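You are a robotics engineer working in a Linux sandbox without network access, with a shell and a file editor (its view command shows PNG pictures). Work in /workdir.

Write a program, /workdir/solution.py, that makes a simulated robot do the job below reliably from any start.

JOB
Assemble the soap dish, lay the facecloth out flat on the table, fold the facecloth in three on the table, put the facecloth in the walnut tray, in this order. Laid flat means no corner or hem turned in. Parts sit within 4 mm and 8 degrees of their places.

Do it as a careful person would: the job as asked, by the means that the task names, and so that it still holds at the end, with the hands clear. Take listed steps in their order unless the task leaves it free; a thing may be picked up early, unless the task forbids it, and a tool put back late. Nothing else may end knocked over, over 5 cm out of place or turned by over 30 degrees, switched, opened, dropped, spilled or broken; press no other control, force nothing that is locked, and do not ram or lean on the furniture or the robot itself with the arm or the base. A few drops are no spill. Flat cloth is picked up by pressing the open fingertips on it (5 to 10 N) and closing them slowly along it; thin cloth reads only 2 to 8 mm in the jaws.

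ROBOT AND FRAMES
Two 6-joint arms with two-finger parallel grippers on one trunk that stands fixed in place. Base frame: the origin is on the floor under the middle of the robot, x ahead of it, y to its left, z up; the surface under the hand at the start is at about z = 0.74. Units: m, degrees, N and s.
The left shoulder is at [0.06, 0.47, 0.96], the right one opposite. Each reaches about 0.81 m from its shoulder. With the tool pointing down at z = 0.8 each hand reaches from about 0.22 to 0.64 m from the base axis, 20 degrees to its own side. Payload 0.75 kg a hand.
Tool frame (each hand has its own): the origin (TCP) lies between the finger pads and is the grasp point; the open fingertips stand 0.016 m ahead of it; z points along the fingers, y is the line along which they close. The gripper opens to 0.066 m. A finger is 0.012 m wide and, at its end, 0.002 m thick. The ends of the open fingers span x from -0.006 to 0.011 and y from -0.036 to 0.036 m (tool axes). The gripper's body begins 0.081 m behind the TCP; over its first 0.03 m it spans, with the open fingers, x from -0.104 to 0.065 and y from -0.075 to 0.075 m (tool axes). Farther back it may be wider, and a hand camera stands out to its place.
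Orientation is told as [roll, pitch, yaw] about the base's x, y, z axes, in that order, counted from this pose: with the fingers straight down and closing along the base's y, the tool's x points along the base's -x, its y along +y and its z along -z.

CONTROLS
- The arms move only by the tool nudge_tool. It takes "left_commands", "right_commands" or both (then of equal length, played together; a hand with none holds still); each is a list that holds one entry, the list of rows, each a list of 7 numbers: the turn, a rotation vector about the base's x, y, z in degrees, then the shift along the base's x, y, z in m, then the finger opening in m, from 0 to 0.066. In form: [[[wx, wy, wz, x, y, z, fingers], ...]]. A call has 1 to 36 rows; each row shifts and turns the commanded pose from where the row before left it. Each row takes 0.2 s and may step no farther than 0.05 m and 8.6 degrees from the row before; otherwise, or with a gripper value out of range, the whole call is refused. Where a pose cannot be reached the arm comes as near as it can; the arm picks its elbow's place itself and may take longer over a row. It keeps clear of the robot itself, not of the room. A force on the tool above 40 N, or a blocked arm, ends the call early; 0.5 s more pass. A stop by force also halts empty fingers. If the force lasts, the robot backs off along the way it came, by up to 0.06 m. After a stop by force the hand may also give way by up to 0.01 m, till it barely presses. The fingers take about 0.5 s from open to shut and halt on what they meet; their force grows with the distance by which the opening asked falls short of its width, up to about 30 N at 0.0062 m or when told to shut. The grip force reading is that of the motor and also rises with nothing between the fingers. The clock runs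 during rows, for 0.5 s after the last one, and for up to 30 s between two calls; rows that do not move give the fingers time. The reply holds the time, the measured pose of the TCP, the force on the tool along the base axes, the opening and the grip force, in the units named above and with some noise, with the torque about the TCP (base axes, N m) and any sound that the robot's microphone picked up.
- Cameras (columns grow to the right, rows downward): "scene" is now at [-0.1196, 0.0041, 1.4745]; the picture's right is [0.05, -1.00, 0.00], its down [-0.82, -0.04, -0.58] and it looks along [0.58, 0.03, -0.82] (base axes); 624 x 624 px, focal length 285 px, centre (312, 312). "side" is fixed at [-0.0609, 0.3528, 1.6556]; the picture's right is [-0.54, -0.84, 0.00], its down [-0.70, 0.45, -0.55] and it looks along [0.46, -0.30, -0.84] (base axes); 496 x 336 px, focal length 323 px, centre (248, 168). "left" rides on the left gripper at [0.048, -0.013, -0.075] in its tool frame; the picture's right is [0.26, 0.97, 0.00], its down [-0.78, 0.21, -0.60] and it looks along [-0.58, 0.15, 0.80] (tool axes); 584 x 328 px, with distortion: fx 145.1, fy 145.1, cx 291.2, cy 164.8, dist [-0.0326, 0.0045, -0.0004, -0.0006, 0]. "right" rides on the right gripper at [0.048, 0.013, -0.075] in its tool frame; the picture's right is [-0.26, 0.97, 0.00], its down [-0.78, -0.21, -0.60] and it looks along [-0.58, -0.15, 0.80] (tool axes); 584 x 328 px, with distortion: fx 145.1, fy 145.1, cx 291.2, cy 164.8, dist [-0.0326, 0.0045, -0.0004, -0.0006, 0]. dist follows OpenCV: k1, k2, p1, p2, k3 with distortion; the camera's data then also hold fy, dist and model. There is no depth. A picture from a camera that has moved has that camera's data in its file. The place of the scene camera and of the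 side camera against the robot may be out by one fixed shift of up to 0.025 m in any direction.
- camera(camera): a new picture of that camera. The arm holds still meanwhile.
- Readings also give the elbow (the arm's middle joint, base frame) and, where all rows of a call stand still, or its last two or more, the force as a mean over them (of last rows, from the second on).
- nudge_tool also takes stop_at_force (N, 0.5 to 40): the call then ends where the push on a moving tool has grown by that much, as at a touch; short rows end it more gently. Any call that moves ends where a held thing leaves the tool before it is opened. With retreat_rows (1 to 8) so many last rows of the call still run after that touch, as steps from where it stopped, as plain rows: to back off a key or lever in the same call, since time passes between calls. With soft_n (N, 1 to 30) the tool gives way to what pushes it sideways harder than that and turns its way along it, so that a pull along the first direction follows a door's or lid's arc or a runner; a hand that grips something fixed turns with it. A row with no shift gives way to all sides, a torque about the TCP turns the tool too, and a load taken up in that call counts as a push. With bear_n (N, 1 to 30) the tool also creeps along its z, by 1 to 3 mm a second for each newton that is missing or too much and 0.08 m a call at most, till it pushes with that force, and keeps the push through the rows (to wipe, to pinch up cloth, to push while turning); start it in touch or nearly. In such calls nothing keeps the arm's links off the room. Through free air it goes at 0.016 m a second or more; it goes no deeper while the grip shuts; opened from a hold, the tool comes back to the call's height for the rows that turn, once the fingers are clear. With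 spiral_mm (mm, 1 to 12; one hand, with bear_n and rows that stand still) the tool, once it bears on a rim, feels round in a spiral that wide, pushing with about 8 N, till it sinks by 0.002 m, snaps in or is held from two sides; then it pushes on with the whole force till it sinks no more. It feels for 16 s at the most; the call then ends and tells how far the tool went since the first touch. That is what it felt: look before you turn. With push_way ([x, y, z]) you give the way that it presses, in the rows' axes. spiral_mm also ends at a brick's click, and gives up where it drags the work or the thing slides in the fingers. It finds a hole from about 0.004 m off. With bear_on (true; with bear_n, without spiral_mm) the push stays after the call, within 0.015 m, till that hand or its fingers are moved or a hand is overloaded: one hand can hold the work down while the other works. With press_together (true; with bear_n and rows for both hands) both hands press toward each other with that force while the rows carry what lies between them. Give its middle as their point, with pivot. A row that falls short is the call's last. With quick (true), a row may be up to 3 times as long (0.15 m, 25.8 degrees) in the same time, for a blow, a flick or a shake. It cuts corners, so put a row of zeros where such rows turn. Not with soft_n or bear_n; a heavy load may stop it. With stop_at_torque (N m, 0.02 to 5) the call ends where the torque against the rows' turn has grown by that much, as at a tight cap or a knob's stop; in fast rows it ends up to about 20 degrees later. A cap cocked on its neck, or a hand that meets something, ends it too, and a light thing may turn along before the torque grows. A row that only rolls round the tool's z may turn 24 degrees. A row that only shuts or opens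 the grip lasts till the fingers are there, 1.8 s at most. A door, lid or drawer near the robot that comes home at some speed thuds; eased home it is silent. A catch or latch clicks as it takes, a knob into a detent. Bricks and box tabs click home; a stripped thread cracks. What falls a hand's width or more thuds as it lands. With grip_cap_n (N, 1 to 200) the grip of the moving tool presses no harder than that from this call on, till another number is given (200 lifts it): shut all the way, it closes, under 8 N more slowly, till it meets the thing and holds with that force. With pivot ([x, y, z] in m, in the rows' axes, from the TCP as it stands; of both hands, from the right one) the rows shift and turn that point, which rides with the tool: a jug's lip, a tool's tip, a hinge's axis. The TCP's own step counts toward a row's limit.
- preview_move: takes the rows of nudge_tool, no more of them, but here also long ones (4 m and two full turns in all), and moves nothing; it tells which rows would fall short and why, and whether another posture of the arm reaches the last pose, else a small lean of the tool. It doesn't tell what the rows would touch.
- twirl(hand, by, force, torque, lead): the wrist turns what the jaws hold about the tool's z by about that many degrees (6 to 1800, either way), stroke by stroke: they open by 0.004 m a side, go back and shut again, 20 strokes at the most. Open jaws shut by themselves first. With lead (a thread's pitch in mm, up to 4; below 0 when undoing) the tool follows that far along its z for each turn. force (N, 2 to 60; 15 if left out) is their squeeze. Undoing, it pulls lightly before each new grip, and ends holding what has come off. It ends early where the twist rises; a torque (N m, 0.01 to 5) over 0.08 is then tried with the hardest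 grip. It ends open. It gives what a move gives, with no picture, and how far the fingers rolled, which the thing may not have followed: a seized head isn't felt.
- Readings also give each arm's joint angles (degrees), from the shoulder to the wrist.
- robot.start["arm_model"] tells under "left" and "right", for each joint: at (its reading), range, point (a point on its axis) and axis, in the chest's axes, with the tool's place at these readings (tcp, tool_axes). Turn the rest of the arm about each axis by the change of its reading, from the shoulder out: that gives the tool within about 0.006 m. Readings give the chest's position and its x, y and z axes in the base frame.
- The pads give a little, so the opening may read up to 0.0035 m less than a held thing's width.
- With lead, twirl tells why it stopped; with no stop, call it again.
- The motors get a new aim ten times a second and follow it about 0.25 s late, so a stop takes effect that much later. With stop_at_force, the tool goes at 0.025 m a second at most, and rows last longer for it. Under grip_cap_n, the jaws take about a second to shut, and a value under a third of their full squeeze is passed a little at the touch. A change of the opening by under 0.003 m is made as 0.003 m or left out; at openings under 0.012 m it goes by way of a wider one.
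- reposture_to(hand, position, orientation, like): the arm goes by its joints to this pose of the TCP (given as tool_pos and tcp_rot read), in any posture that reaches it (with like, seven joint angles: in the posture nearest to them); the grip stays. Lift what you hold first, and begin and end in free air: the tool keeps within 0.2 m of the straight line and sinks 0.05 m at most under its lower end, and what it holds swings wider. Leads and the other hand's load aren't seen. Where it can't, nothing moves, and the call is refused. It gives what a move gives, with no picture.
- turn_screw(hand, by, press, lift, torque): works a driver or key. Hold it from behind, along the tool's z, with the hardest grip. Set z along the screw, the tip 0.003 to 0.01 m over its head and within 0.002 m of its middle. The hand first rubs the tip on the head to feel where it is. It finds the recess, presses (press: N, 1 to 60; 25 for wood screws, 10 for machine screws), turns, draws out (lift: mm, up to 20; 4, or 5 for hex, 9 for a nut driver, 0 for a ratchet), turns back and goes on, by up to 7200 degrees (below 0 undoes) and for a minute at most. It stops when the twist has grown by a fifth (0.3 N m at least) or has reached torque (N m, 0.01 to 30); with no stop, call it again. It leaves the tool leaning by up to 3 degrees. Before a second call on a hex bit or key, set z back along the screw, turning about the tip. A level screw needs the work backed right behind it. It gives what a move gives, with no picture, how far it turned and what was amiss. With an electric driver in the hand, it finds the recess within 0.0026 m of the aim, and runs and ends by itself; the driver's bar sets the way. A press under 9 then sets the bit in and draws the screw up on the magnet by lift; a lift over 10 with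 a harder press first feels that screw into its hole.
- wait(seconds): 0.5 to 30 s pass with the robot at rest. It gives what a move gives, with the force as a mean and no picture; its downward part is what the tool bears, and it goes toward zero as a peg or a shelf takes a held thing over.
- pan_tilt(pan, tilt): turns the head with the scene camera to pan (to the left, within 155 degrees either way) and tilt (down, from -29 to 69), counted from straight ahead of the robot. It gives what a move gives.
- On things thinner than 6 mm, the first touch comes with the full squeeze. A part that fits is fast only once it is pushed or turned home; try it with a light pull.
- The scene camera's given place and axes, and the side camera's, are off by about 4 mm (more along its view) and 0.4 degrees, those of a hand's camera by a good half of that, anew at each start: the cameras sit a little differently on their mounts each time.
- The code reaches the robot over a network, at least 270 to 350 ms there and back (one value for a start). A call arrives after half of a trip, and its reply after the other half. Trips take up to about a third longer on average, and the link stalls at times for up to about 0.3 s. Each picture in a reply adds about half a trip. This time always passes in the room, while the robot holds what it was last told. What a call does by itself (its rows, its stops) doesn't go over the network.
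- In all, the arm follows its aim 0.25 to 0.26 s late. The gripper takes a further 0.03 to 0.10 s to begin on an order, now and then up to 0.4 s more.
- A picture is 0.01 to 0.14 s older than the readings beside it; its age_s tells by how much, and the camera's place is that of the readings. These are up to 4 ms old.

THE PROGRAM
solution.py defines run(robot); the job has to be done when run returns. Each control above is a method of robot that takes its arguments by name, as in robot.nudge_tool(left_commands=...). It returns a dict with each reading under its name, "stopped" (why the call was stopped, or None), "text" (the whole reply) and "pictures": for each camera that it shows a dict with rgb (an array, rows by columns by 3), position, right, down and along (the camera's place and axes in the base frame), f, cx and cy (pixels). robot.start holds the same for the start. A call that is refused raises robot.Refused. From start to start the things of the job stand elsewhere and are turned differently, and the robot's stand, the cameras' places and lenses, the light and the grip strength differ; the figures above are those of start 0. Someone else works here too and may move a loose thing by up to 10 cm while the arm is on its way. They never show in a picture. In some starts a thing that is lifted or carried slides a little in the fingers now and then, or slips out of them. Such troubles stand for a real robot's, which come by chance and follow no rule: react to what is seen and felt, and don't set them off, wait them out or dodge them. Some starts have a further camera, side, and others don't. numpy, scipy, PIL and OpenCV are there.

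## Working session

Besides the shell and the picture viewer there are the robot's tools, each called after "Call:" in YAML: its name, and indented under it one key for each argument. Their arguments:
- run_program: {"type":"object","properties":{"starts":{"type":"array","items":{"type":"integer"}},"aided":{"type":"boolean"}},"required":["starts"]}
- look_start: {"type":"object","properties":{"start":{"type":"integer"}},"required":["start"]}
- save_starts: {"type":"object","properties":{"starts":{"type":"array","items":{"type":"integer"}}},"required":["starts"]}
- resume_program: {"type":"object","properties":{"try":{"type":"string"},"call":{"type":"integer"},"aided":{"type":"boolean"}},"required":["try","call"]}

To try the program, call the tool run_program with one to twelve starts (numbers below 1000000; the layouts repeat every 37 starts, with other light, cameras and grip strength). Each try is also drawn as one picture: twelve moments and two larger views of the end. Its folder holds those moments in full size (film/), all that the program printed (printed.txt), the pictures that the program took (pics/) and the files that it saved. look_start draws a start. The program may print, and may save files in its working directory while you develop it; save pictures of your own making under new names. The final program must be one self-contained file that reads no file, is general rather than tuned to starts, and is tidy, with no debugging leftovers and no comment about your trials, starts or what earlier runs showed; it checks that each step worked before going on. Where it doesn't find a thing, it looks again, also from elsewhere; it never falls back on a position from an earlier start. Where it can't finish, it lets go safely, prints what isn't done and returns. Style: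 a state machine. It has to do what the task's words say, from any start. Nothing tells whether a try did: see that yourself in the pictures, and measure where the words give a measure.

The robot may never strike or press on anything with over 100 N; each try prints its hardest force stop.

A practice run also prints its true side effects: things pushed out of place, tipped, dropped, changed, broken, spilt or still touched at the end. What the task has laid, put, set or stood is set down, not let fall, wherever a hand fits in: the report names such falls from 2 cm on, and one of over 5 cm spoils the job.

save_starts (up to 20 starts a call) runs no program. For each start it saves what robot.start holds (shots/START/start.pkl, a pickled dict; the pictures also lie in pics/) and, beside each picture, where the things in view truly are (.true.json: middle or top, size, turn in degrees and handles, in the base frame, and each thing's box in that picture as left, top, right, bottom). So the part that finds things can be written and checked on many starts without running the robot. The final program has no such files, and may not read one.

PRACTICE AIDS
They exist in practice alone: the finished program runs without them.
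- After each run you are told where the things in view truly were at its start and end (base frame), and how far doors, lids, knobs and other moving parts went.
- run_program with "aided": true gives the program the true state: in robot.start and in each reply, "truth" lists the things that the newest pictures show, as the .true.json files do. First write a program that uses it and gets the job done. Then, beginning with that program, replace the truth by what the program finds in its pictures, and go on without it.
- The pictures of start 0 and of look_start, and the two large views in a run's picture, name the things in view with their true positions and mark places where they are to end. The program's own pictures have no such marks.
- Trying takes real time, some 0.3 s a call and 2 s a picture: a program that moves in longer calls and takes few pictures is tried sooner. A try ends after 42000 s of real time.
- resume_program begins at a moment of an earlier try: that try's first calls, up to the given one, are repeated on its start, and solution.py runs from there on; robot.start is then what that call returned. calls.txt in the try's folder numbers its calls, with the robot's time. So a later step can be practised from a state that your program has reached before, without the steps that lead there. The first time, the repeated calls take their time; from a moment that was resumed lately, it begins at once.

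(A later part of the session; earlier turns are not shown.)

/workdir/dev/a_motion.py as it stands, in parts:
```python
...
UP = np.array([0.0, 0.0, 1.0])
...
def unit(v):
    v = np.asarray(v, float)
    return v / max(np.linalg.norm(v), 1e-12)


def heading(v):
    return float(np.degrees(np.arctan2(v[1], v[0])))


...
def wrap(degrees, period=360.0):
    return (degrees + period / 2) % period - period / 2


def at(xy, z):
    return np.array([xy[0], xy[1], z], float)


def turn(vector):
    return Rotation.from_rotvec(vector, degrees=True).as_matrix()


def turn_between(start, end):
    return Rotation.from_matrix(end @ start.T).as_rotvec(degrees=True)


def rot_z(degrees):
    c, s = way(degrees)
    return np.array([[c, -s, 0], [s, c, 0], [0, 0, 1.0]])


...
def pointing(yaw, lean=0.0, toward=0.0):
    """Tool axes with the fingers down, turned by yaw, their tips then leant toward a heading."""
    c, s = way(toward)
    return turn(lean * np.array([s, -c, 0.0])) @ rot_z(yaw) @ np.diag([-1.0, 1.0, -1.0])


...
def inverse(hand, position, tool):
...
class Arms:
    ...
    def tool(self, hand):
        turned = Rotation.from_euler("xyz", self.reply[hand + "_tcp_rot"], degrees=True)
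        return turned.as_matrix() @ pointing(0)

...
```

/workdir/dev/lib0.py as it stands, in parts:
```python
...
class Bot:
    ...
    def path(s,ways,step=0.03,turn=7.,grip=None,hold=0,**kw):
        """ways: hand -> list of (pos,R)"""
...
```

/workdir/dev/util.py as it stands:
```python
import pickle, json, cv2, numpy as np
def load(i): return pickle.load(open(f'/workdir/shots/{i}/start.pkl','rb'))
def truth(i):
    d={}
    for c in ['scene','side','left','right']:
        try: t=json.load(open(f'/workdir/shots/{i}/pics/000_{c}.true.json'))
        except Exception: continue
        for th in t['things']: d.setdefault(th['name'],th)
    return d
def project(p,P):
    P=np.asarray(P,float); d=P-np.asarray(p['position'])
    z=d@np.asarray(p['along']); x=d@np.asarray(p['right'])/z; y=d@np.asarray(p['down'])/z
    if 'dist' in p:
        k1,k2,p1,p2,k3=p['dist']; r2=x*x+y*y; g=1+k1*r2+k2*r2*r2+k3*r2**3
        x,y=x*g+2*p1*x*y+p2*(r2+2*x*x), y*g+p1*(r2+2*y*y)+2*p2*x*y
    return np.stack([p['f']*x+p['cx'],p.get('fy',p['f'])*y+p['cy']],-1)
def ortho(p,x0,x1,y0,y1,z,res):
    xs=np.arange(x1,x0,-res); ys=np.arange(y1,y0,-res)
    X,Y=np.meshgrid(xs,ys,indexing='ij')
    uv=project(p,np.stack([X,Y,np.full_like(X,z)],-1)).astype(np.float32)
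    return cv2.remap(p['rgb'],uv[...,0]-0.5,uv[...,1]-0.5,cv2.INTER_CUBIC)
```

View /workdir/view/s.png

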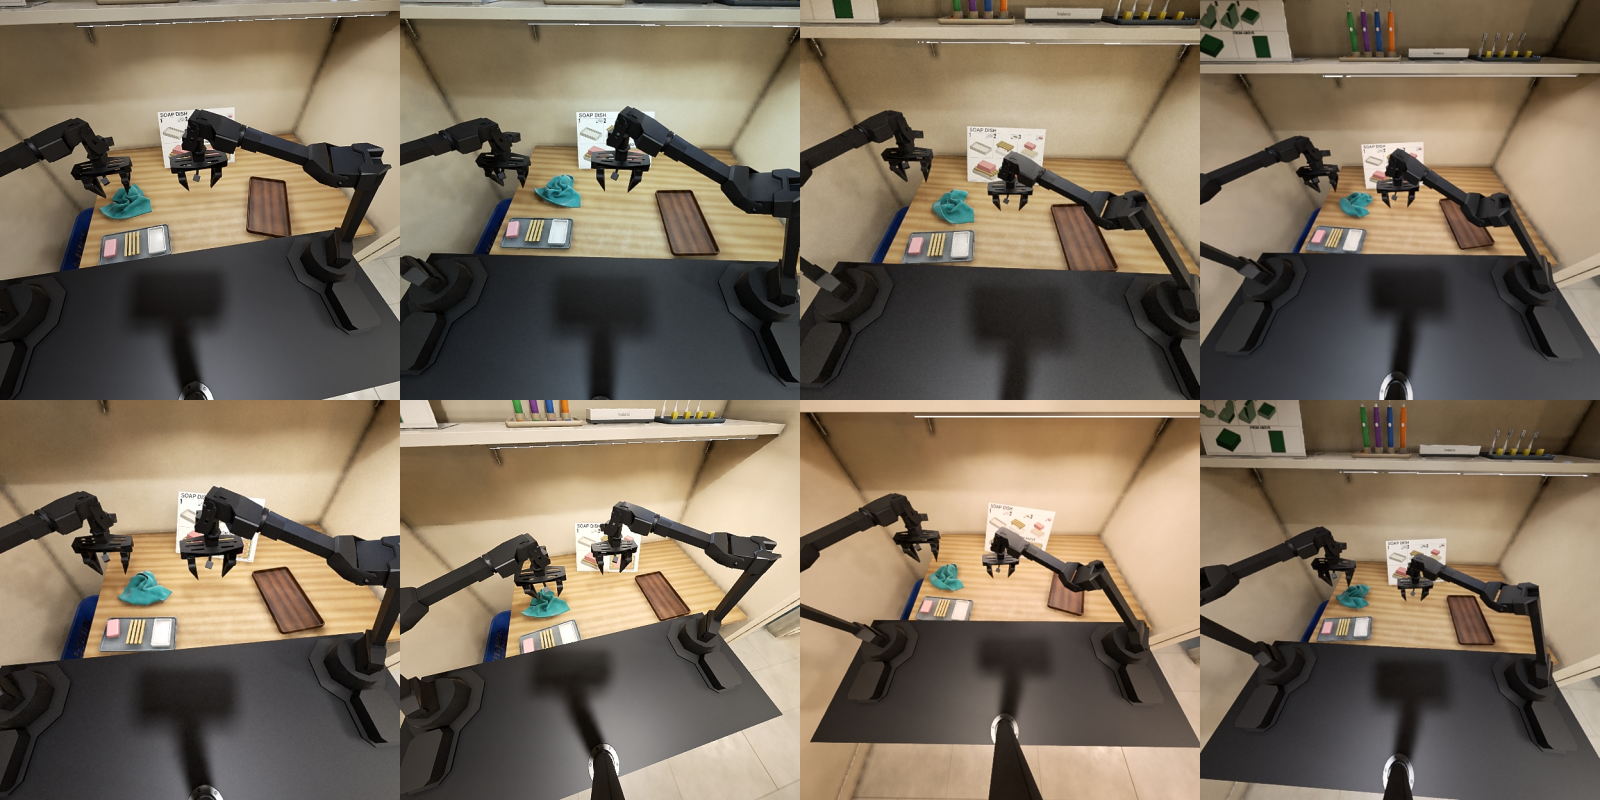

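```bash
cd /workdir; cat > dev/b_vision.py <<'E'
from a_motion import *  # JOIN

# ---------------------------------------------------------------- pictures

TABLE = 0.74


def shades(rgb):
    """Brightness, redness and yellowness on a log scale, where light and colour cast only add."""
    r, g, b = np.moveaxis(np.log(np.asarray(rgb, np.float32) + 12), -1, 0)
    return np.stack([(r + g + b) / 3, 2 * (r - g), 2 * (g - b)], -1)


class View:
    """A picture with its camera. The rows of `axes` are the picture's right, down and along."""

    def __init__(self, picture):
        self.rgb = np.asarray(picture["rgb"], np.float32)
        self.shades = shades(cv2.GaussianBlur(self.rgb, (0, 0), 0.6))
        self.eye = np.array(picture["position"], float)
        u, _, v = np.linalg.svd(np.array([picture["right"], picture["down"], picture["along"]], float))
        self.axes = u @ v
        self.lens = np.array([[picture["f"], 0, picture["cx"] - 0.5],
                              [0, picture.get("fy", picture["f"]), picture["cy"] - 0.5], [0, 0, 1]])
        self.dist = np.array(picture.get("dist", np.zeros(5)), float)
        self.clear = np.ones(self.rgb.shape[:2], np.float32)

    def hide_fingers(self):
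        """Marks the black fingers, which reach in from the lower edge of a hand camera's picture."""
        dark = (cv2.blur(self.rgb, (3, 3)).max(2) < 62).astype(np.uint8)
        bulk = cv2.morphologyEx(dark, cv2.MORPH_OPEN, np.ones((9, 9), np.uint8))
        labels = cv2.connectedComponents(bulk)[1]
        fingers = np.isin(labels, labels[-12][labels[-12] > 0]).astype(np.uint8)
        for _ in range(14):
            fingers = cv2.dilate(fingers, np.ones((3, 3), np.uint8)) & dark
        self.clear = 1.0 - cv2.dilate(fingers, np.ones((7, 7), np.uint8)).astype(np.float32)

    def pixels(self, points, eye=None, axes=None):
        d = (np.asarray(points, float) - (self.eye if eye is None else eye)) @ (self.axes if axes is None else axes).T
        depth = np.maximum(d[..., 2], 0.3 * np.hypot(d[..., 0], d[..., 1]) + 1e-9)
        x, y = d[..., 0] / depth, d[..., 1] / depth
        k1, k2, p1, p2, k3 = self.dist
        r2 = x * x + y * y
        gain = 1 + r2 * (k1 + r2 * (k2 + r2 * k3))
        x, y = x * gain + 2 * p1 * x * y + p2 * (r2 + 2 * x * x), y * gain + p1 * (r2 + 2 * y * y) + 2 * p2 * x * y
        return np.stack([self.lens[0, 0] * x + self.lens[0, 2], self.lens[1, 1] * y + self.lens[1, 2]], -1)

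    def on_level(self, pixels, z):
        flat = cv2.undistortPoints(np.asarray(pixels, float).reshape(-1, 1, 2), self.lens, self.dist)[:, 0]
        rays = np.c_[flat, np.ones(len(flat))] @ self.axes
        return self.eye + rays * ((z - self.eye[2]) / np.minimum(rays[:, 2:], -1e-3))

    def sample(self, image, pixels):
        pixels = np.asarray(pixels, np.float32)
        return cv2.remap(image, pixels[..., 0], pixels[..., 1], cv2.INTER_LINEAR, borderValue=0)


class Plan:
    """A square of the table seen from straight above: rows run along x, columns along y."""

    def __init__(self, centre, half, grain, yaw=0.0):
        self.centre, self.grain = np.array(centre[:2], float), grain
        self.middle = int(round(half / grain))
        self.turn = rot_z(yaw)[:2, :2]

    def places(self, cells):
        return self.centre + (np.asarray(cells, float) - self.middle) * self.grain @ self.turn.T

    def cells(self, places):
        return (np.asarray(places, float)[..., :2] - self.centre) @ self.turn / self.grain + self.middle

    def grid(self):
        return self.places(np.moveaxis(np.indices((2 * self.middle + 1,) * 2), 0, -1))

    def pixels(self, view, z):
        grid = self.grid()
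        return view.pixels(np.dstack([grid, np.full(grid.shape[:2], z)]))


# ---------------------------------------------------------------- rigid things

GREY, WOOD, WHITE, SHADOW = (130, 133, 138), (205, 170, 120), (232, 229, 225), (50, 48, 45)


class Shape:
    """A rounded box standing on its foot. `tell` weighs the shades so that the box is the higher."""

    def __init__(self, size, colour, tell, corner, rounding=0.0, taper=0.0, grounds=(GREY, WOOD)):
        self.size, self.colour, self.tell = np.array(size), colour, np.array(tell, np.float32)
        self.corner, self.rounding, self.taper, self.grounds = corner, rounding, taper, grounds

    def pattern(self, x, y, ground):
        inside = (np.abs(x) < self.size[0] / 2) & (np.abs(y) < self.size[1] / 2)
        return np.where(inside[..., None], self.colour, ground)

    def sides(self):
        """Points of the footprint's straight sides and their outward normals."""
        points, normals = [], []
        for k in (0, 1):
            run = self.size[1 - k] / 2 - self.corner
            along = np.linspace(-run, run, int(np.clip(run / 0.002, 8, 30)))
            for sign in (-1, 1):
                points.append(np.outer(along, np.eye(3)[1 - k]) + sign * self.size[k] / 2 * np.eye(3)[k])
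                normals.append(np.tile(sign * np.eye(3)[k], (len(along), 1)))
        return np.vstack(points), np.vstack(normals)

    def outline(self, eye):
        """Points of the outline seen from `eye`, their tangents, outward normals and weights."""
        points, normals = self.sides()
        top = points + (self.size[2] - self.rounding) * UP - self.rounding * normals
        foot = points + self.rounding * UP - (self.rounding + self.taper) * normals
        tangents = np.cross(UP, normals)
        facing = np.einsum("ij,ij->i", np.cross(tangents, top - foot), eye - top) > 0
        core = np.where(facing[:, None], foot, top)
        across = np.cross(tangents, eye - core)
        across /= np.linalg.norm(across, axis=1, keepdims=True)
        return core + self.rounding * across, tangents, across, np.where(facing, 0.35, 1.0)


class Slats(Shape):
    """The rack: four slats on two cross bars."""
    WIDTH, PITCH = 0.010, 0.016

    def pattern(self, x, y, ground):
        inside = (np.abs(x) < self.size[0] / 2) & (np.abs(y) < self.size[1] / 2)
        slat = np.abs(y % self.PITCH - self.PITCH / 2) < self.WIDTH / 2
        gap = 0.75 * np.array(SHADOW) + 0.25 * np.array(ground)
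        return np.where(inside[..., None], np.where(slat[..., None], self.colour, gap), ground)

    def outline(self, eye):
        points, normals, ends = [], [], []
        for middle in (np.arange(4) - 1.5) * self.PITCH:
            for sign in (-1, 1):
                for x in np.linspace(-0.048, 0.048, 14):
                    points.append([x, middle + sign * self.WIDTH / 2, self.size[2]])
                    normals.append([0, sign, 0])
                for y in (-0.002, 0, 0.002):
                    points.append([sign * self.size[0] / 2, middle + y, self.size[2]])
                    normals.append([sign, 0, 0])
        points, normals = np.array(points), np.array(normals, float)
        facing = np.einsum("ij,ij->i", normals, eye - points) > 0.004
        return points, np.cross(UP, normals), normals, np.where(facing, 0.15, 1.0)


SHAPES = {
    "dish": Shape((0.118, 0.070, 0.018), WHITE, (1.0, 0.0, -0.6), 0.012, 0.0015, 0.002),
    "rack": Slats((0.105, 0.058, 0.021), (215, 190, 130), (0.8, 0.0, 0.6), 0.0, grounds=(GREY, WOOD, WHITE)),
    "soap": Shape((0.074, 0.046, 0.024), (232, 170, 175), (0.2, 0.8, -0.4), 0.009, 0.005),
    "grey tray": Shape((0.150, 0.290, 0.013), GREY, (0.0, -0.4, -0.8), 0.02, 0.001, 0.003, (WOOD,)),
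    "walnut tray": Shape((0.350, 0.190, 0.026), (110, 75, 58), (-1.0, 0.0, 0.0), 0.025, 0.001, 0.003, (WOOD,)),
}


class Thing:
    """A shape at a place: `foot` is the middle of its underside, `axes` its own axes as columns."""

    def __init__(self, name, foot, axes):
        self.name, self.shape = name, SHAPES[name]
        self.foot, self.axes = np.array(foot, float), axes

    @property
    def yaw(self):
        return wrap(heading(self.axes[:, 0]), 180)

    def corners(self, margin=0.0):
        half = self.shape.size[:2] / 2 + margin
        return self.foot[:2] + (np.array([[1, 1], [-1, 1], [-1, -1], [1, -1]]) * half) @ self.axes[:2, :2].T


def search(view, name, foot_z, centre, reach, yaws=range(-90, 90, 6)):
    """Best match of a shape's pattern within `reach` of a place: (likeness up to 1, Thing)."""
    shape = SHAPES[name]
    grain = 0.002 if shape.size[0] * shape.size[1] < 0.02 else 0.005
    half = np.round((shape.size[:2] / 2 + 5 * grain) / grain).astype(int)
    x, y = np.meshgrid(*[np.arange(-h, h + 1) * grain for h in half], indexing="ij")
    patterns = [shades(cv2.GaussianBlur(shape.pattern(x, y, g).astype(np.float32), (0, 0), 0.9)) for g in shape.grounds]
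    whole = Plan(centre, reach + np.linalg.norm(half) * grain, grain)
    pixels = whole.pixels(view, foot_z + 0.8 * shape.size[2])
    clear = view.sample(view.clear, pixels)[..., None]
    seen = view.sample(view.shades, pixels)
    filled = np.where(clear > 0.9, seen, shades(shape.grounds[0]))
    best = (-1.0, None)
    for yaw in yaws:
        plan = Plan(centre, whole.middle * grain, grain, yaw)
        spin = cv2.getRotationMatrix2D((whole.middle,) * 2, -yaw, 1.0)
        image = cv2.warpAffine(filled, spin, filled.shape[:2], borderMode=cv2.BORDER_REPLICATE)
        span = int(reach / grain)
        low = whole.middle - span - half
        image = image[low[0]:image.shape[0] - low[0], low[1]:image.shape[1] - low[1]]
        mean = cv2.blur(image, tuple(2 * half[::-1] + 1))
        spread = np.sqrt(np.maximum(cv2.blur(image * image, tuple(2 * half[::-1] + 1)) - mean * mean, 0).sum(2))
        spread = spread[half[0]:-half[0], half[1]:-half[1]]
        for pattern in patterns:
            contrast = np.sqrt(pattern.var((0, 1)).sum())
            likeness = cv2.matchTemplate(image, pattern, cv2.TM_CCOEFF_NORMED) * np.minimum(spread / (0.6 * contrast), 1)
            hue = (mean[half[0]:-half[0], half[1]:-half[1]] - pattern.mean((0, 1)))[..., 1:]
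            likeness -= np.maximum(np.linalg.norm(hue, axis=2) - 0.35, 0)
            cell = np.unravel_index(np.argmax(likeness), likeness.shape)
            if likeness[cell] > best[0]:
                best = (float(likeness[cell]), Thing(name, at(plan.places(low + half + cell), foot_z), rot_z(yaw)))
    return best


def find_edges(view, thing, span):
    """Where the picture has an edge within `span` pixels of each point of a thing's outline.

    Returns the points (in the thing's axes), the edges' pixels, their normals and their weights."""
    points, tangents, outward, weights = thing.shape.outline((view.eye - thing.foot) @ thing.axes)
    place = lambda p: view.pixels(thing.foot + p @ thing.axes.T)
    pixels = place(points)
    along = place(points + 0.001 * tangents) - pixels
    normals = along[:, ::-1] * [1, -1] / np.maximum(np.linalg.norm(along, axis=1, keepdims=True), 1e-9)
    normals *= np.where(np.einsum("ij,ij->i", normals, place(points + 0.001 * outward) - pixels) < 0, -1, 1)[:, None]
    offsets = np.arange(-span - 1.5, span + 1.51, 0.5)
    lines = pixels[:, None] + offsets[:, None] * normals[:, None]
    image = view.shades @ thing.shape.tell
    side = normals[:, None, ::-1] * [1, -1]
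    profile = sum(view.sample(image, lines + k * side) for k in (-1, 0, 1)) / 3
    profile = np.exp(profile - profile.max(1, keepdims=True))
    fall = profile[:, :-4] - profile[:, 4:]
    offsets = offsets[2:-2]
    peak = 1 + np.argmax((fall * np.exp(-0.5 * (offsets / span) ** 2))[:, 1:-1], axis=1)
    rows = np.arange(len(peak))
    before, height, after = (fall[rows, peak + k] for k in (-1, 0, 1))
    shift = offsets[peak] + 0.25 * np.clip((after - before) / np.maximum(2 * height - before - after, 1e-6), -2, 2)
    clear = view.sample(view.clear, lines)[rows, peak + 2] * view.sample(view.clear, pixels[:, None])[:, 0] > 0.99
    weights = weights * np.clip(height / 0.15, 0, 1) * (height > 0.05)
    keep = clear & (weights > 0)
    return points[keep], (pixels + shift[:, None] * normals)[keep], normals[keep], weights[keep]


def fit(model, spread, spans=(8, 5, 3, 2)):
    """Fits numbers, each 0 give or take its `spread`, so that outlines meet the pictures' edges.

    model(numbers) gives a list of (view, eye, camera axes, thing). Returns the numbers and, for each
    entry of that list, the share of the outline that found its edge."""
    spread = np.asarray(spread, float)
    numbers = np.zeros(len(spread))
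    for span in spans:
        edges = []
        for view, eye, axes, thing in model(numbers * spread):
            view.eye, view.axes = eye, axes
            edges.append(find_edges(view, thing, span))

        def misses(x):
            return [np.einsum("ij,ij->i", view.pixels(t.foot + points @ t.axes.T, eye, axes) - pixels, normals)
                    for (view, eye, axes, t), (points, pixels, normals, _) in zip(model(x * spread), edges)]

        weights = np.concatenate([e[3] for e in edges])
        now = np.concatenate(misses(numbers))
        slopes = np.stack([np.concatenate(misses(numbers + 1e-3 * e)) - now for e in np.eye(len(spread))], 1) / 1e-3
        change = np.zeros(len(spread))
        for scale in np.geomspace(span, span / 4, 6):
            trust = 0.5 * weights / (1 + ((now + slopes @ change) / scale) ** 2) ** 2
            normal = slopes.T @ (slopes * trust[:, None]) + np.eye(len(spread))
            change = -np.linalg.solve(normal, slopes.T @ (trust * now) + numbers)
        numbers = numbers + change
    shares = []
    for (view, eye, axes, thing), miss, edge in zip(model(numbers * spread), misses(numbers), edges):
        view.eye, view.axes = eye, axes
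        whole = thing.shape.outline((eye - thing.foot) @ thing.axes)[3].sum()
        shares.append(float(edge[3][np.abs(miss) < 1.0].sum() / whole))
    return numbers * spread, shares
E
cat > dev/t_fit.py <<'E'
import sys; sys.path.insert(0,'/workdir/dev')
from b_vision import *
import pickle,glob,time
np.set_printoptions(precision=2,suppress=True,linewidth=200)
NAMES={'dish':'china soap dish','rack':'bamboo soap rack','soap':'pink rose soap','grey tray':'grey soap tray','walnut tray':'walnut tray'}
def true_things(T):
    o={}
    for n,m in NAMES.items():
        if m in T:
            t=T[m]; c=t.get('centre',t.get('top')); yaw=t['yaw']+(90 if 'tray' in n else 0)
            o[n]=Thing(n,at(c,t['foot_top_z'][0] if 'foot_top_z' in t else 0.74),rot_z(yaw))
    return o
def draw(view,things,k=3):
    im=cv2.resize(view.rgb.astype(np.uint8),None,fx=k,fy=k,interpolation=cv2.INTER_CUBIC)
    for t in things:
        P,_,_,w=t.shape.outline((view.eye-t.foot)@t.axes)
        for (u,v),ww in zip((view.pixels(t.foot+P@t.axes.T)+.5)*k,w): cv2.circle(im,(int(u),int(v)),1,(0,0,255) if ww>.9 else (0,255,0),-1)
    return im
if __name__=='__main__':
  out=[]
  for run in sys.argv[1:]:
    T={}
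    fs=sorted(glob.glob(f'/workdir/runs/{run}/p*left*.pkl'))[:16]
    ims=[]
    for f in fs:
        p=pickle.load(open(f,'rb')); T.update(true_things(p['truth']))
        v=View(p); v.hide_fingers(); t0=time.time()
        found={n:search(v,n,0.746,T[n].foot,0.05) for n in ('dish','rack','soap')}
        good=[n for n in found if found[n][0]>0.6]
        t1=time.time()
        print(f[-16:],{n:round(s,2) for n,(s,t) in found.items()},end=' ')
        if len(good)<2: print(); continue
        A=np.array([found[n][1].foot[:2] for n in good]);B=np.array([T[n].foot[:2] for n in good])
        a=A-A.mean(0);b=B-B.mean(0); ang=heading([(a*b).sum(),(a[:,0]*b[:,1]-a[:,1]*b[:,0]).sum()])
        eye0,ax0=v.eye.copy(),v.axes.copy(); Q=rot_z(ang)
        eye1=Q@(eye0-at(A.mean(0),0))+at(B.mean(0),0); ax1=ax0@Q.T
        piv=at(B.mean(0),.76)
        def model(x):
            R=turn(x[3:6]); return [(v,piv+R@(eye1-piv)+x[:3],ax1@R.T,T[n]) for n in ('dish','rack','soap','grey tray')]
        x,sh=fit(model,[.02]*3+[5]*3,(10,8,5,5,3,2))
        r=p['reading']; tcp=np.array(r['left_tool_pos']); tool=Rotation.from_euler('xyz',r['left_tcp_rot'],degrees=True).as_matrix()@pointing(0)
        D=v.axes.T@ax0; tcp2=v.eye+D@(tcp-eye0)
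        q=inverse('left',tcp,tool); q2=inverse('left',tcp2,D@tool)
        print(np.array(sh),'dp',(tcp2-tcp)*1000,'dr',turn_between(np.eye(3),D),'dq',q2-q,'t %.2f %.2f'%(t1-t0,time.time()-t1))
        out.append((run,tcp,tool,tcp2,D@tool,r,sh))
        ims.append(draw(v,[T[n] for n in ('dish','rack','soap','grey tray')],2)[:400,200:960])
    cv2.imwrite('/workdir/view/s.png',np.vstack([np.hstack(ims[i:i+2]) for i in range(0,6,2)])[:,:,::-1])
  pickle.dump(out,open('/workdir/dev/poses.pkl','wb'))
E
python3 dev/t_fit.py 005_start6 005_start4
```

```text
6/p001_left_.pkl {'dish': 0.26, 'rack': 0.36, 'soap': 0.61} 
6/p002_left_.pkl {'dish': 0.79, 'rack': 0.63, 'soap': 0.71} [0.66 0.85 0.76 0.67] dp [ 0.53  1.64 -1.52] dr [ 1.1   0.16 -2.32] dq [-0.2   0.57 -0.44  0.96  0.76  1.54] t 0.40 0.03
6/p004_left_.pkl {'dish': 0.83, 'rack': 0.68, 'soap': 0.33} [1.   0.99 0.22 0.76] dp [ 2.35  2.26 -2.46] dr [ 0.71  0.   -2.23] dq [ 0.08  0.65 -0.56  0.81  0.68  1.97] t 0.40 0.02
6/p005_left_.pkl {'dish': 0.83, 'rack': 0.66, 'soap': 0.56} [1.   0.95 0.93 0.78] dp [ 2.55  2.65 -2.27] dr [ 0.57 -0.06 -2.05] dq [ 0.18  0.47 -0.33  0.67  0.48  2.01] t 0.39 0.02
6/p007_left_.pkl {'dish': 0.78, 'rack': 0.78, 'soap': 0.59} [0.57 1.   0.59 0.68] dp [ 1.07  1.91 -2.16] dr [ 1.    0.04 -2.36] dq [-0.11  0.61 -0.44  0.96  0.68  1.68] t 0.40 0.03
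6/p008_left_.pkl {'dish': 0.61, 'rack': 0.8, 'soap': 0.64} [0.46 1.   0.62 0.62] dp [ 1.64  1.41 -1.83] dr [ 1.19  0.13 -2.24] dq [-0.12  0.76 -0.8   0.96  0.98  1.69] t 0.41 0.02
6/p010_left_.pkl {'dish': 0.85, 'rack': 0.66, 'soap': 0.54} [1.   1.   0.77 0.85] dp [ 0.83  1.55 -2.33] dr [ 1.17 -0.59 -2.21] dq [-0.3   0.4  -0.19  1.22  0.41  1.51] t 0.40 0.02
6/p011_left_.pkl {'dish': 0.24, 'rack': 0.36, 'soap': 0.6} 
6/p013_left_.pkl {'dish': 0.51, 'rack': 0.74, 'soap': 0.57} 
6/p014_left_.pkl {'dish': 0.64, 'rack': 0.51, 'soap': 0.7} [0.49 0.8  0.61 0.71] dp [-0.38  1.53 -1.03] dr [ 0.91  0.24 -2.29] dq [-0.28  0.42 -0.39  0.99  0.81  1.33] t 0.40 0.02
6/p016_left_.pkl {'dish': 0.67, 'rack': 0.52, 'soap': 0.33} 
6/p017_left_.pkl {'dish': 0.65, 'rack': 0.61, 'soap': 0.59} [0.53 0.68 0.22 0.62] dp [ 0.12  1.11 -1.06] dr [ 0.85  0.1  -2.25] dq [-0.3   0.45 -0.52  1.01  0.76  1.4 ] t 0.41 0.03
6/p019_left_.pkl {'dish': 0.44, 'rack': 0.53, 'soap': 0.49} 
6/p020_left_.pkl {'dish': 0.76, 'rack': 0.68, 'soap': 0.68} [0.7  0.94 0.68 0.62] dp [-0.04  1.28 -1.19] dr [ 0.96  0.09 -2.23] dq [-0.32  0.45 -0.44  1.05  0.76  1.28] t 0.43 0.03
6/p022_left_.pkl {'dish': 0.77, 'rack': 0.44, 'soap': 0.2} 
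6/p023_left_.pkl {'dish': 0.57, 'rack': 0.69, 'soap': 0.69} [0.34 0.69 0.5  0.57] dp [-1.09  0.83 -0.98] dr [ 1.15 -0.46 -2.27] dq [-0.61  0.09  0.06  1.38  0.24  1.11] t 0.42 0.03
4/p001_left_.pkl {'dish': 0.36, 'rack': 0.42, 'soap': 0.79} 
4/p002_left_.pkl {'dish': 0.56, 'rack': 0.67, 'soap': 0.68} [0.48 0.68 0.69 0.28] dp [ -4.93 -13.48  -5.08] dr [-1.56 -1.94  7.33] dq [-2.46 -0.62  1.99 -1.1  -3.96 -9.  ] t 0.43 0.03
4/p004_left_.pkl {'dish': 0.82, 'rack': 0.4, 'soap': 0.37} 
4/p005_left_.pkl {'dish': 0.81, 'rack': 0.33, 'soap': 0.34} 
4/p007_left_.pkl {'dish': 0.73, 'rack': 0.74, 'soap': 0.5} [0.6  1.   0.27 0.73] dp [-0.82 -6.12  1.5 ] dr [-5.12  1.59  6.9 ] dq [ 2.58 -0.64  0.79 -6.91 -1.35  0.22] t 0.42 0.03
4/p008_left_.pkl {'dish': 0.64, 'rack': 0.71, 'soap': 0.64} [0.54 1.   0.67 0.64] dp [-0.02 -5.63  0.8 ] dr [-5.64  1.63  6.16] dq [ 2.56 -0.39  0.66 -6.81 -1.33  0.02] t 0.42 0.02
4/p010_left_.pkl {'dish': 0.81, 'rack': 0.39, 'soap': 0.49} 
4/p011_left_.pkl {'dish': 0.34, 'rack': 0.44, 'soap': 0.64} 
4/p013_left_.pkl {'dish': 0.62, 'rack': 0.61, 'soap': 0.51} [0.52 1.   0.8  0.54] dp [-0.3  -5.77  0.19] dr [-5.55  1.18  5.94] dq [ 2.3  -0.63  1.41 -6.53 -1.99 -0.28] t 0.40 0.02
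4/p014_left_.pkl {'dish': 0.45, 'rack': 0.61, 'soap': 0.79} [0.31 0.96 0.91 0.61] dp [ 0.74 -6.06  0.7 ] dr [-4.64  0.11  7.32] dq [ 2.25 -0.6   0.93 -6.53 -1.73 -0.3 ] t 0.40 0.02
4/p016_left_.pkl {'dish': 0.66, 'rack': 0.5, 'soap': 0.54} 
4/p017_left_.pkl {'dish': 0.44, 'rack': 0.61, 'soap': 0.67} [0.31 0.71 0.98 0.61] dp [ 0.51 -5.85  1.32] dr [-5.27  0.25  6.67] dq [ 2.28 -0.81  1.24 -6.55 -1.97 -0.29] t 0.42 0.03
4/p019_left_.pkl {'dish': 0.45, 'rack': 0.37, 'soap': 0.44} 
4/p020_left_.pkl {'dish': 0.54, 'rack': 0.72, 'soap': 0.69} [0.38 0.99 0.84 0.69] dp [ 0.27 -6.36  1.3 ] dr [-5.13  0.5   6.85] dq [ 2.31 -0.71  0.99 -6.57 -1.7  -0.26] t 0.42 0.03
4/p022_left_.pkl {'dish': 0.78, 'rack': 0.41, 'soap': 0.28} 
4/p023_left_.pkl {'dish': 0.49, 'rack': 0.67, 'soap': 0.65} [0.34 0.85 0.91 0.65] dp [-0.14 -6.09  1.19] dr [-5.79  0.86  6.01] dq [ 2.38 -0.68  0.96 -6.64 -1.65 -0.25] t 0.42 0.03
```

View /workdir/view/s.png

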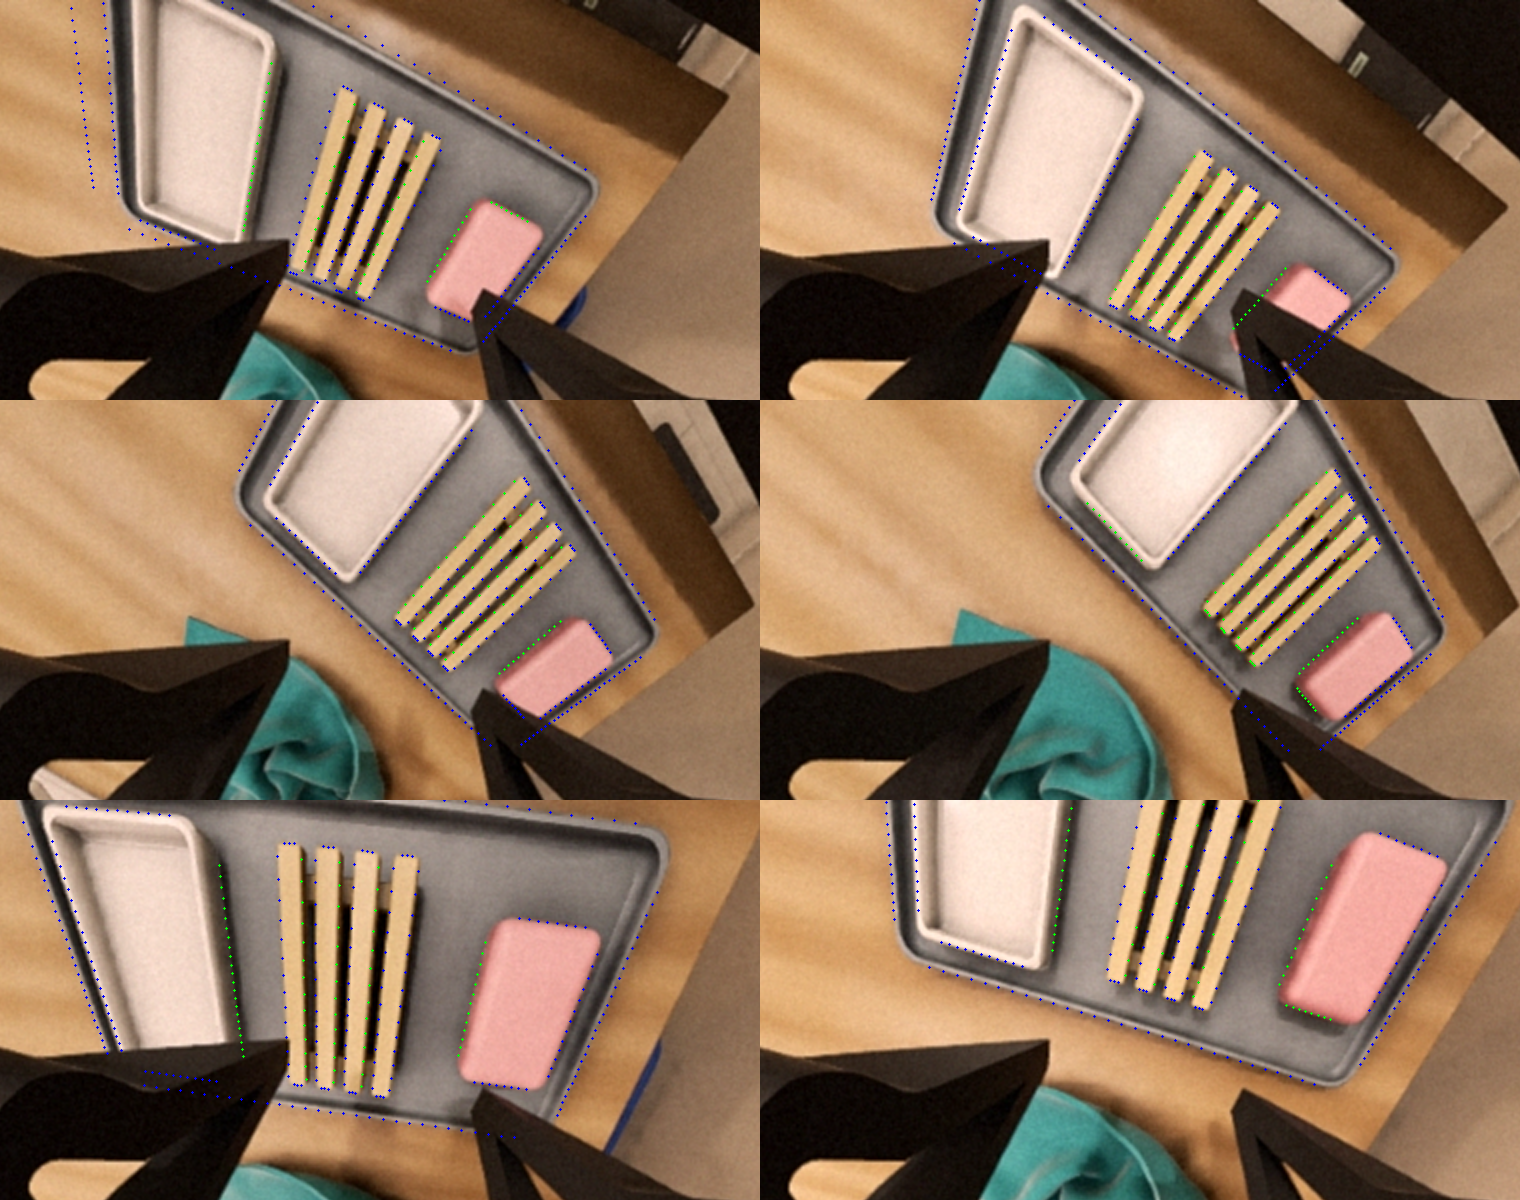

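```bash
cd /workdir; cat > dev/t_finger.py <<'E'
import sys; sys.path.insert(0,'/workdir/dev')
from b_vision import *
from util import load
np.set_printoptions(precision=4,suppress=True,linewidth=200)
ims=[]
for h in HANDS:
    acc=[]
    for i in range(40):
        s=load(i); p=s['pictures'][h]; acc.append((cv2.blur(p['rgb'],(1,1)).max(2)<70).astype(np.float32))
    v=View(p); tool=Rotation.from_euler('xyz',s[h+'_tcp_rot'],degrees=True).as_matrix()@pointing(0)
    print(h,tool.T@(v.eye-s[h+'_tool_pos']),v.axes@tool, p['f'],p['cx'],p['cy'],p['dist'])
    m=np.mean(acc,0)
    a=cv2.resize(m[105:195,190:400]*255,None,fx=4,fy=4,interpolation=cv2.INTER_CUBIC).clip(0,255).astype(np.uint8); a=np.dstack([a]*3)
    b=cv2.resize(((load(17)['pictures'][h]['rgb'][105:195,190:400]/255.)**0.5*255).astype(np.uint8),None,fx=4,fy=4,interpolation=cv2.INTER_CUBIC)
    for im in (a,b):
      for sg in (-1,1):
        P=np.array([[x,sg*y,.016] for x,y in [(-.006,.033),(.006,.033),(.006,.035),(-.006,.035)]])
        uv=(v.pixels(np.array(s[h+'_tool_pos'])+P@tool.T)+.5-[190,105])*4
        cv2.polylines(im,[uv.astype(np.int32)],True,(255,0,0),1)
    ims.append(np.hstack([a,b]))
cv2.imwrite('/workdir/view/s.png',np.vstack(ims)[:,:,::-1])
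print([ (load(i)['pictures']['left']['f'],load(i)['pictures']['left']['cx']) for i in range(5)])
E
python3 dev/t_finger.py
```

```text
left [ 0.0468 -0.0133 -0.0755] [[ 0.2559  0.9667 -0.0013]
 [-0.7758  0.2045 -0.5969]
 [-0.5768  0.1538  0.8023]] 145.1 291.2 164.8 [-0.0326  0.0045 -0.0004 -0.0006  0.    ]
right [ 0.0481  0.0126 -0.0744] [[-0.2558  0.9667 -0.0017]
 [-0.7754 -0.2062 -0.5969]
 [-0.5774 -0.1513  0.8023]] 145.1 291.2 164.8 [-0.0326  0.0045 -0.0004 -0.0006  0.    ]
[(145.1, 291.2), (145.1, 291.2), (145.1, 291.2), (145.1, 291.2), (145.1, 291.2)]
```

View /workdir/view/s.png

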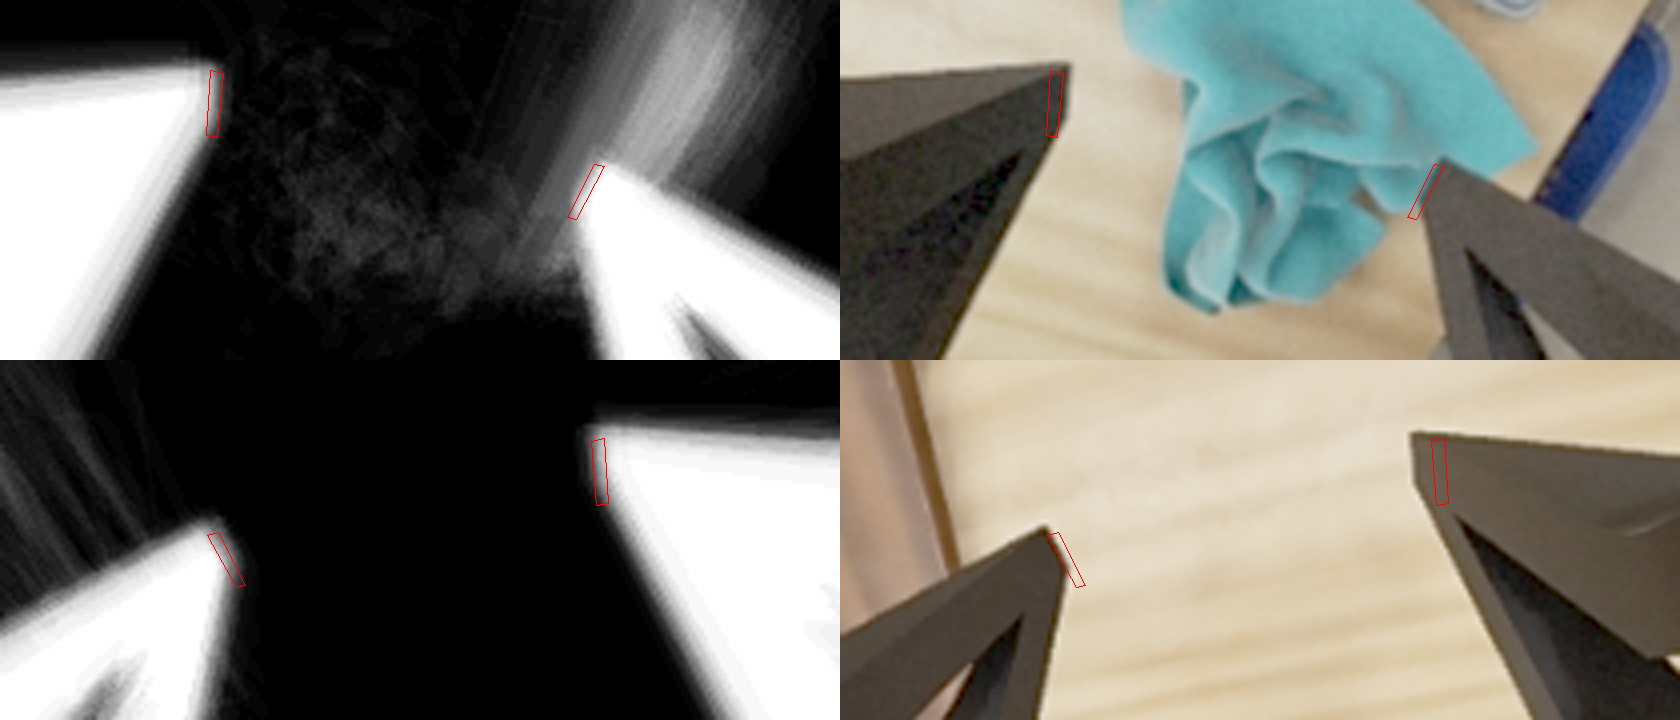

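```bash
cd /workdir; cat > dev/t_finger2.py <<'E'
import sys; sys.path.insert(0,'/workdir/dev')
from b_vision import *
from util import load
import scipy.sparse as sp
np.set_printoptions(precision=4,suppress=True,linewidth=200)
class F:
    tell=np.array([-1,0,0],np.float32)
    def __init__(s,g): s.g=np.array(g)
    def outline(s,eye,w=.066):
        xa,xb,z,xf,xn,yn,yo=s.g; P=[];T=[];N=[]
        for sg in (-1,1):
            y=w/2
            for a,b,n,lo,hi,k in [((xa,y,z),(xb,y,z),(0,0,1),.25,.75,4),((xa,y,z),(xf,y,-.02),(-1,0,0),.1,.9,10),((xb,y+yo,z),(xn,y+yn,-.02),(1,0,0),.1,.7,10)]:
                a=np.array(a)*[1,sg,1];b=np.array(b)*[1,sg,1]
                for t in np.linspace(lo,hi,k): P.append(a+t*(b-a));T.append(unit(b-a));N.append(n)
        return np.array(P),np.array(T),np.array(N,float),np.ones(len(P))
g=np.array([-.005,.006,.016,-.012,.014,.012,.001])
V=[]
for h in HANDS:
    M=[]
    for i in range(37):
        s=load(i); v=View(s['pictures'][h]); tool=Rotation.from_euler('xyz',s[h+'_tcp_rot'],degrees=True).as_matrix()@pointing(0)
        v.eye=tool.T@(v.eye-s[h+'_tool_pos']); v.axes=v.axes@tool; v.e0=v.eye.copy(); v.a0=v.axes.copy(); v.h=h; V.append(v); M.append(np.r_[v.eye,v.axes.ravel()])
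    print(h,np.mean(M,0),np.std(M,0))
X=np.zeros((len(V),6))
SHAPES['f']=F(g)
for span in (12,8,5,3,2):
    SHAPES['f'].g=g; th=Thing('f',np.zeros(3),np.eye(3)); E=[]
    for v,x in zip(V,X):
        v.eye=v.e0+x[:3]*.0023; v.axes=v.a0@turn(x[3:]*.23).T
        pts,pix,nr,w=find_edges(v,th,span); P=th.shape.outline(0)[0]
        idx=[np.argmin(np.linalg.norm(P-p,axis=1)) for p in pts]; E.append((idx,pix,nr,w))
    def res(z):
        P=F(z[:7]*.001).outline(0)[0]; x=z[7:].reshape(-1,6)
        return np.concatenate([np.einsum('ij,ij->i',v.pixels(P[e[0]],v.e0+y[:3]*.0023,v.a0@turn(y[3:]*.23).T)-e[1],e[2])*e[3]*2 for v,y,e in zip(V,x,E)]+[z[7:]])
    n=[len(e[0]) for e in E]
    S=sp.vstack([sp.hstack([np.ones((sum(n),7)),sp.block_diag([np.ones((k,6)) for k in n])]),sp.hstack([np.zeros((X.size,7)),sp.eye(X.size)])])
    r=optimize.least_squares(res,np.r_[g*1000,X.ravel()],jac_sparsity=S,loss='soft_l1',f_scale=span/2,max_nfev=30)
    g=r.x[:7]*.001; X=r.x[7:].reshape(-1,6); print(span,g,np.median(np.abs(r.fun[:sum(n)]))/2,X.std(0),X[:37].mean(0),X[37:].mean(0))
import t_fit
cv2.imwrite('/workdir/view/s.png',np.vstack([t_fit.draw(V[k],[th],4)[420:900,500:1800] for k in (3,50)])[:,:,::-1])
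E
python3 dev/t_finger2.py
```

```text
left [ 0.0479 -0.0128 -0.0756  0.2561  0.9667  0.0002 -0.7755  0.2056 -0.5969 -0.577   0.1527  0.8023] [0.0007 0.0007 0.0001 0.0009 0.0002 0.0012 0.0007 0.001  0.0009 0.0009 0.0011 0.0006]
right [ 0.0477  0.0127 -0.0744 -0.2559  0.9667  0.0002 -0.7756 -0.2052 -0.5969 -0.577  -0.1529  0.8023] [0.0003 0.0003 0.0002 0.0008 0.0002 0.001  0.0006 0.0009 0.0008 0.0008 0.001  0.0006]
12 [ 0.0005  0.0111  0.0185 -0.0061  0.0176  0.0071 -0.0062] 0.8595139197416348 [0.7553 1.0735 1.343  2.9848 3.1114 5.0994] [ 0.3759  0.9127  1.9034 -0.4032 -0.6244  5.0898] [-0.3709 -0.5477  1.4902 -3.8752  0.5758  4.9503]
8 [-0.0002  0.0089  0.0167 -0.0046  0.0252 -0.0141  0.0001] 0.6338785472646689 [0.7765 1.2641 1.4424 5.9222 1.7883 2.9958] [ 0.1983  0.4732  0.7364 -0.0073 -0.7619  0.8756] [-0.1913 -1.5359  0.3193 -9.0215  0.8237  2.6161]
5 [-0.0004  0.0086  0.016  -0.0051  0.0242 -0.013  -0.0005] 0.37727919389794223 [0.7707 1.5235 1.5915 6.1517 1.6174 5.4973] [0.019  0.9107 0.0678 1.1986 0.1715 3.2545] [-0.0028 -1.421   0.3821 -7.9042 -0.1817  1.5162]
3 [-0.0004  0.0086  0.0149 -0.0056  0.0233 -0.0103  0.0015] 0.2828413310783033 [0.8266 1.6426 1.728  5.6284 1.8204 7.0439] [-0.1081  1.1956 -0.2809  2.107   0.7744  4.9058] [ 0.1326 -1.2246 -0.0444 -6.2495 -0.4257  0.2184]
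2 [-0.0002  0.0086  0.0148 -0.0059  0.0228 -0.0103  0.0015] 0.2234135365013507 [0.8655 1.3208 1.8044 4.1312 1.2912 5.9287] [-0.135   1.2106 -0.2883  2.6584  0.3726  4.4786] [ 0.1188 -0.6826 -0.1343 -4.1944 -0.189   1.8645]
```

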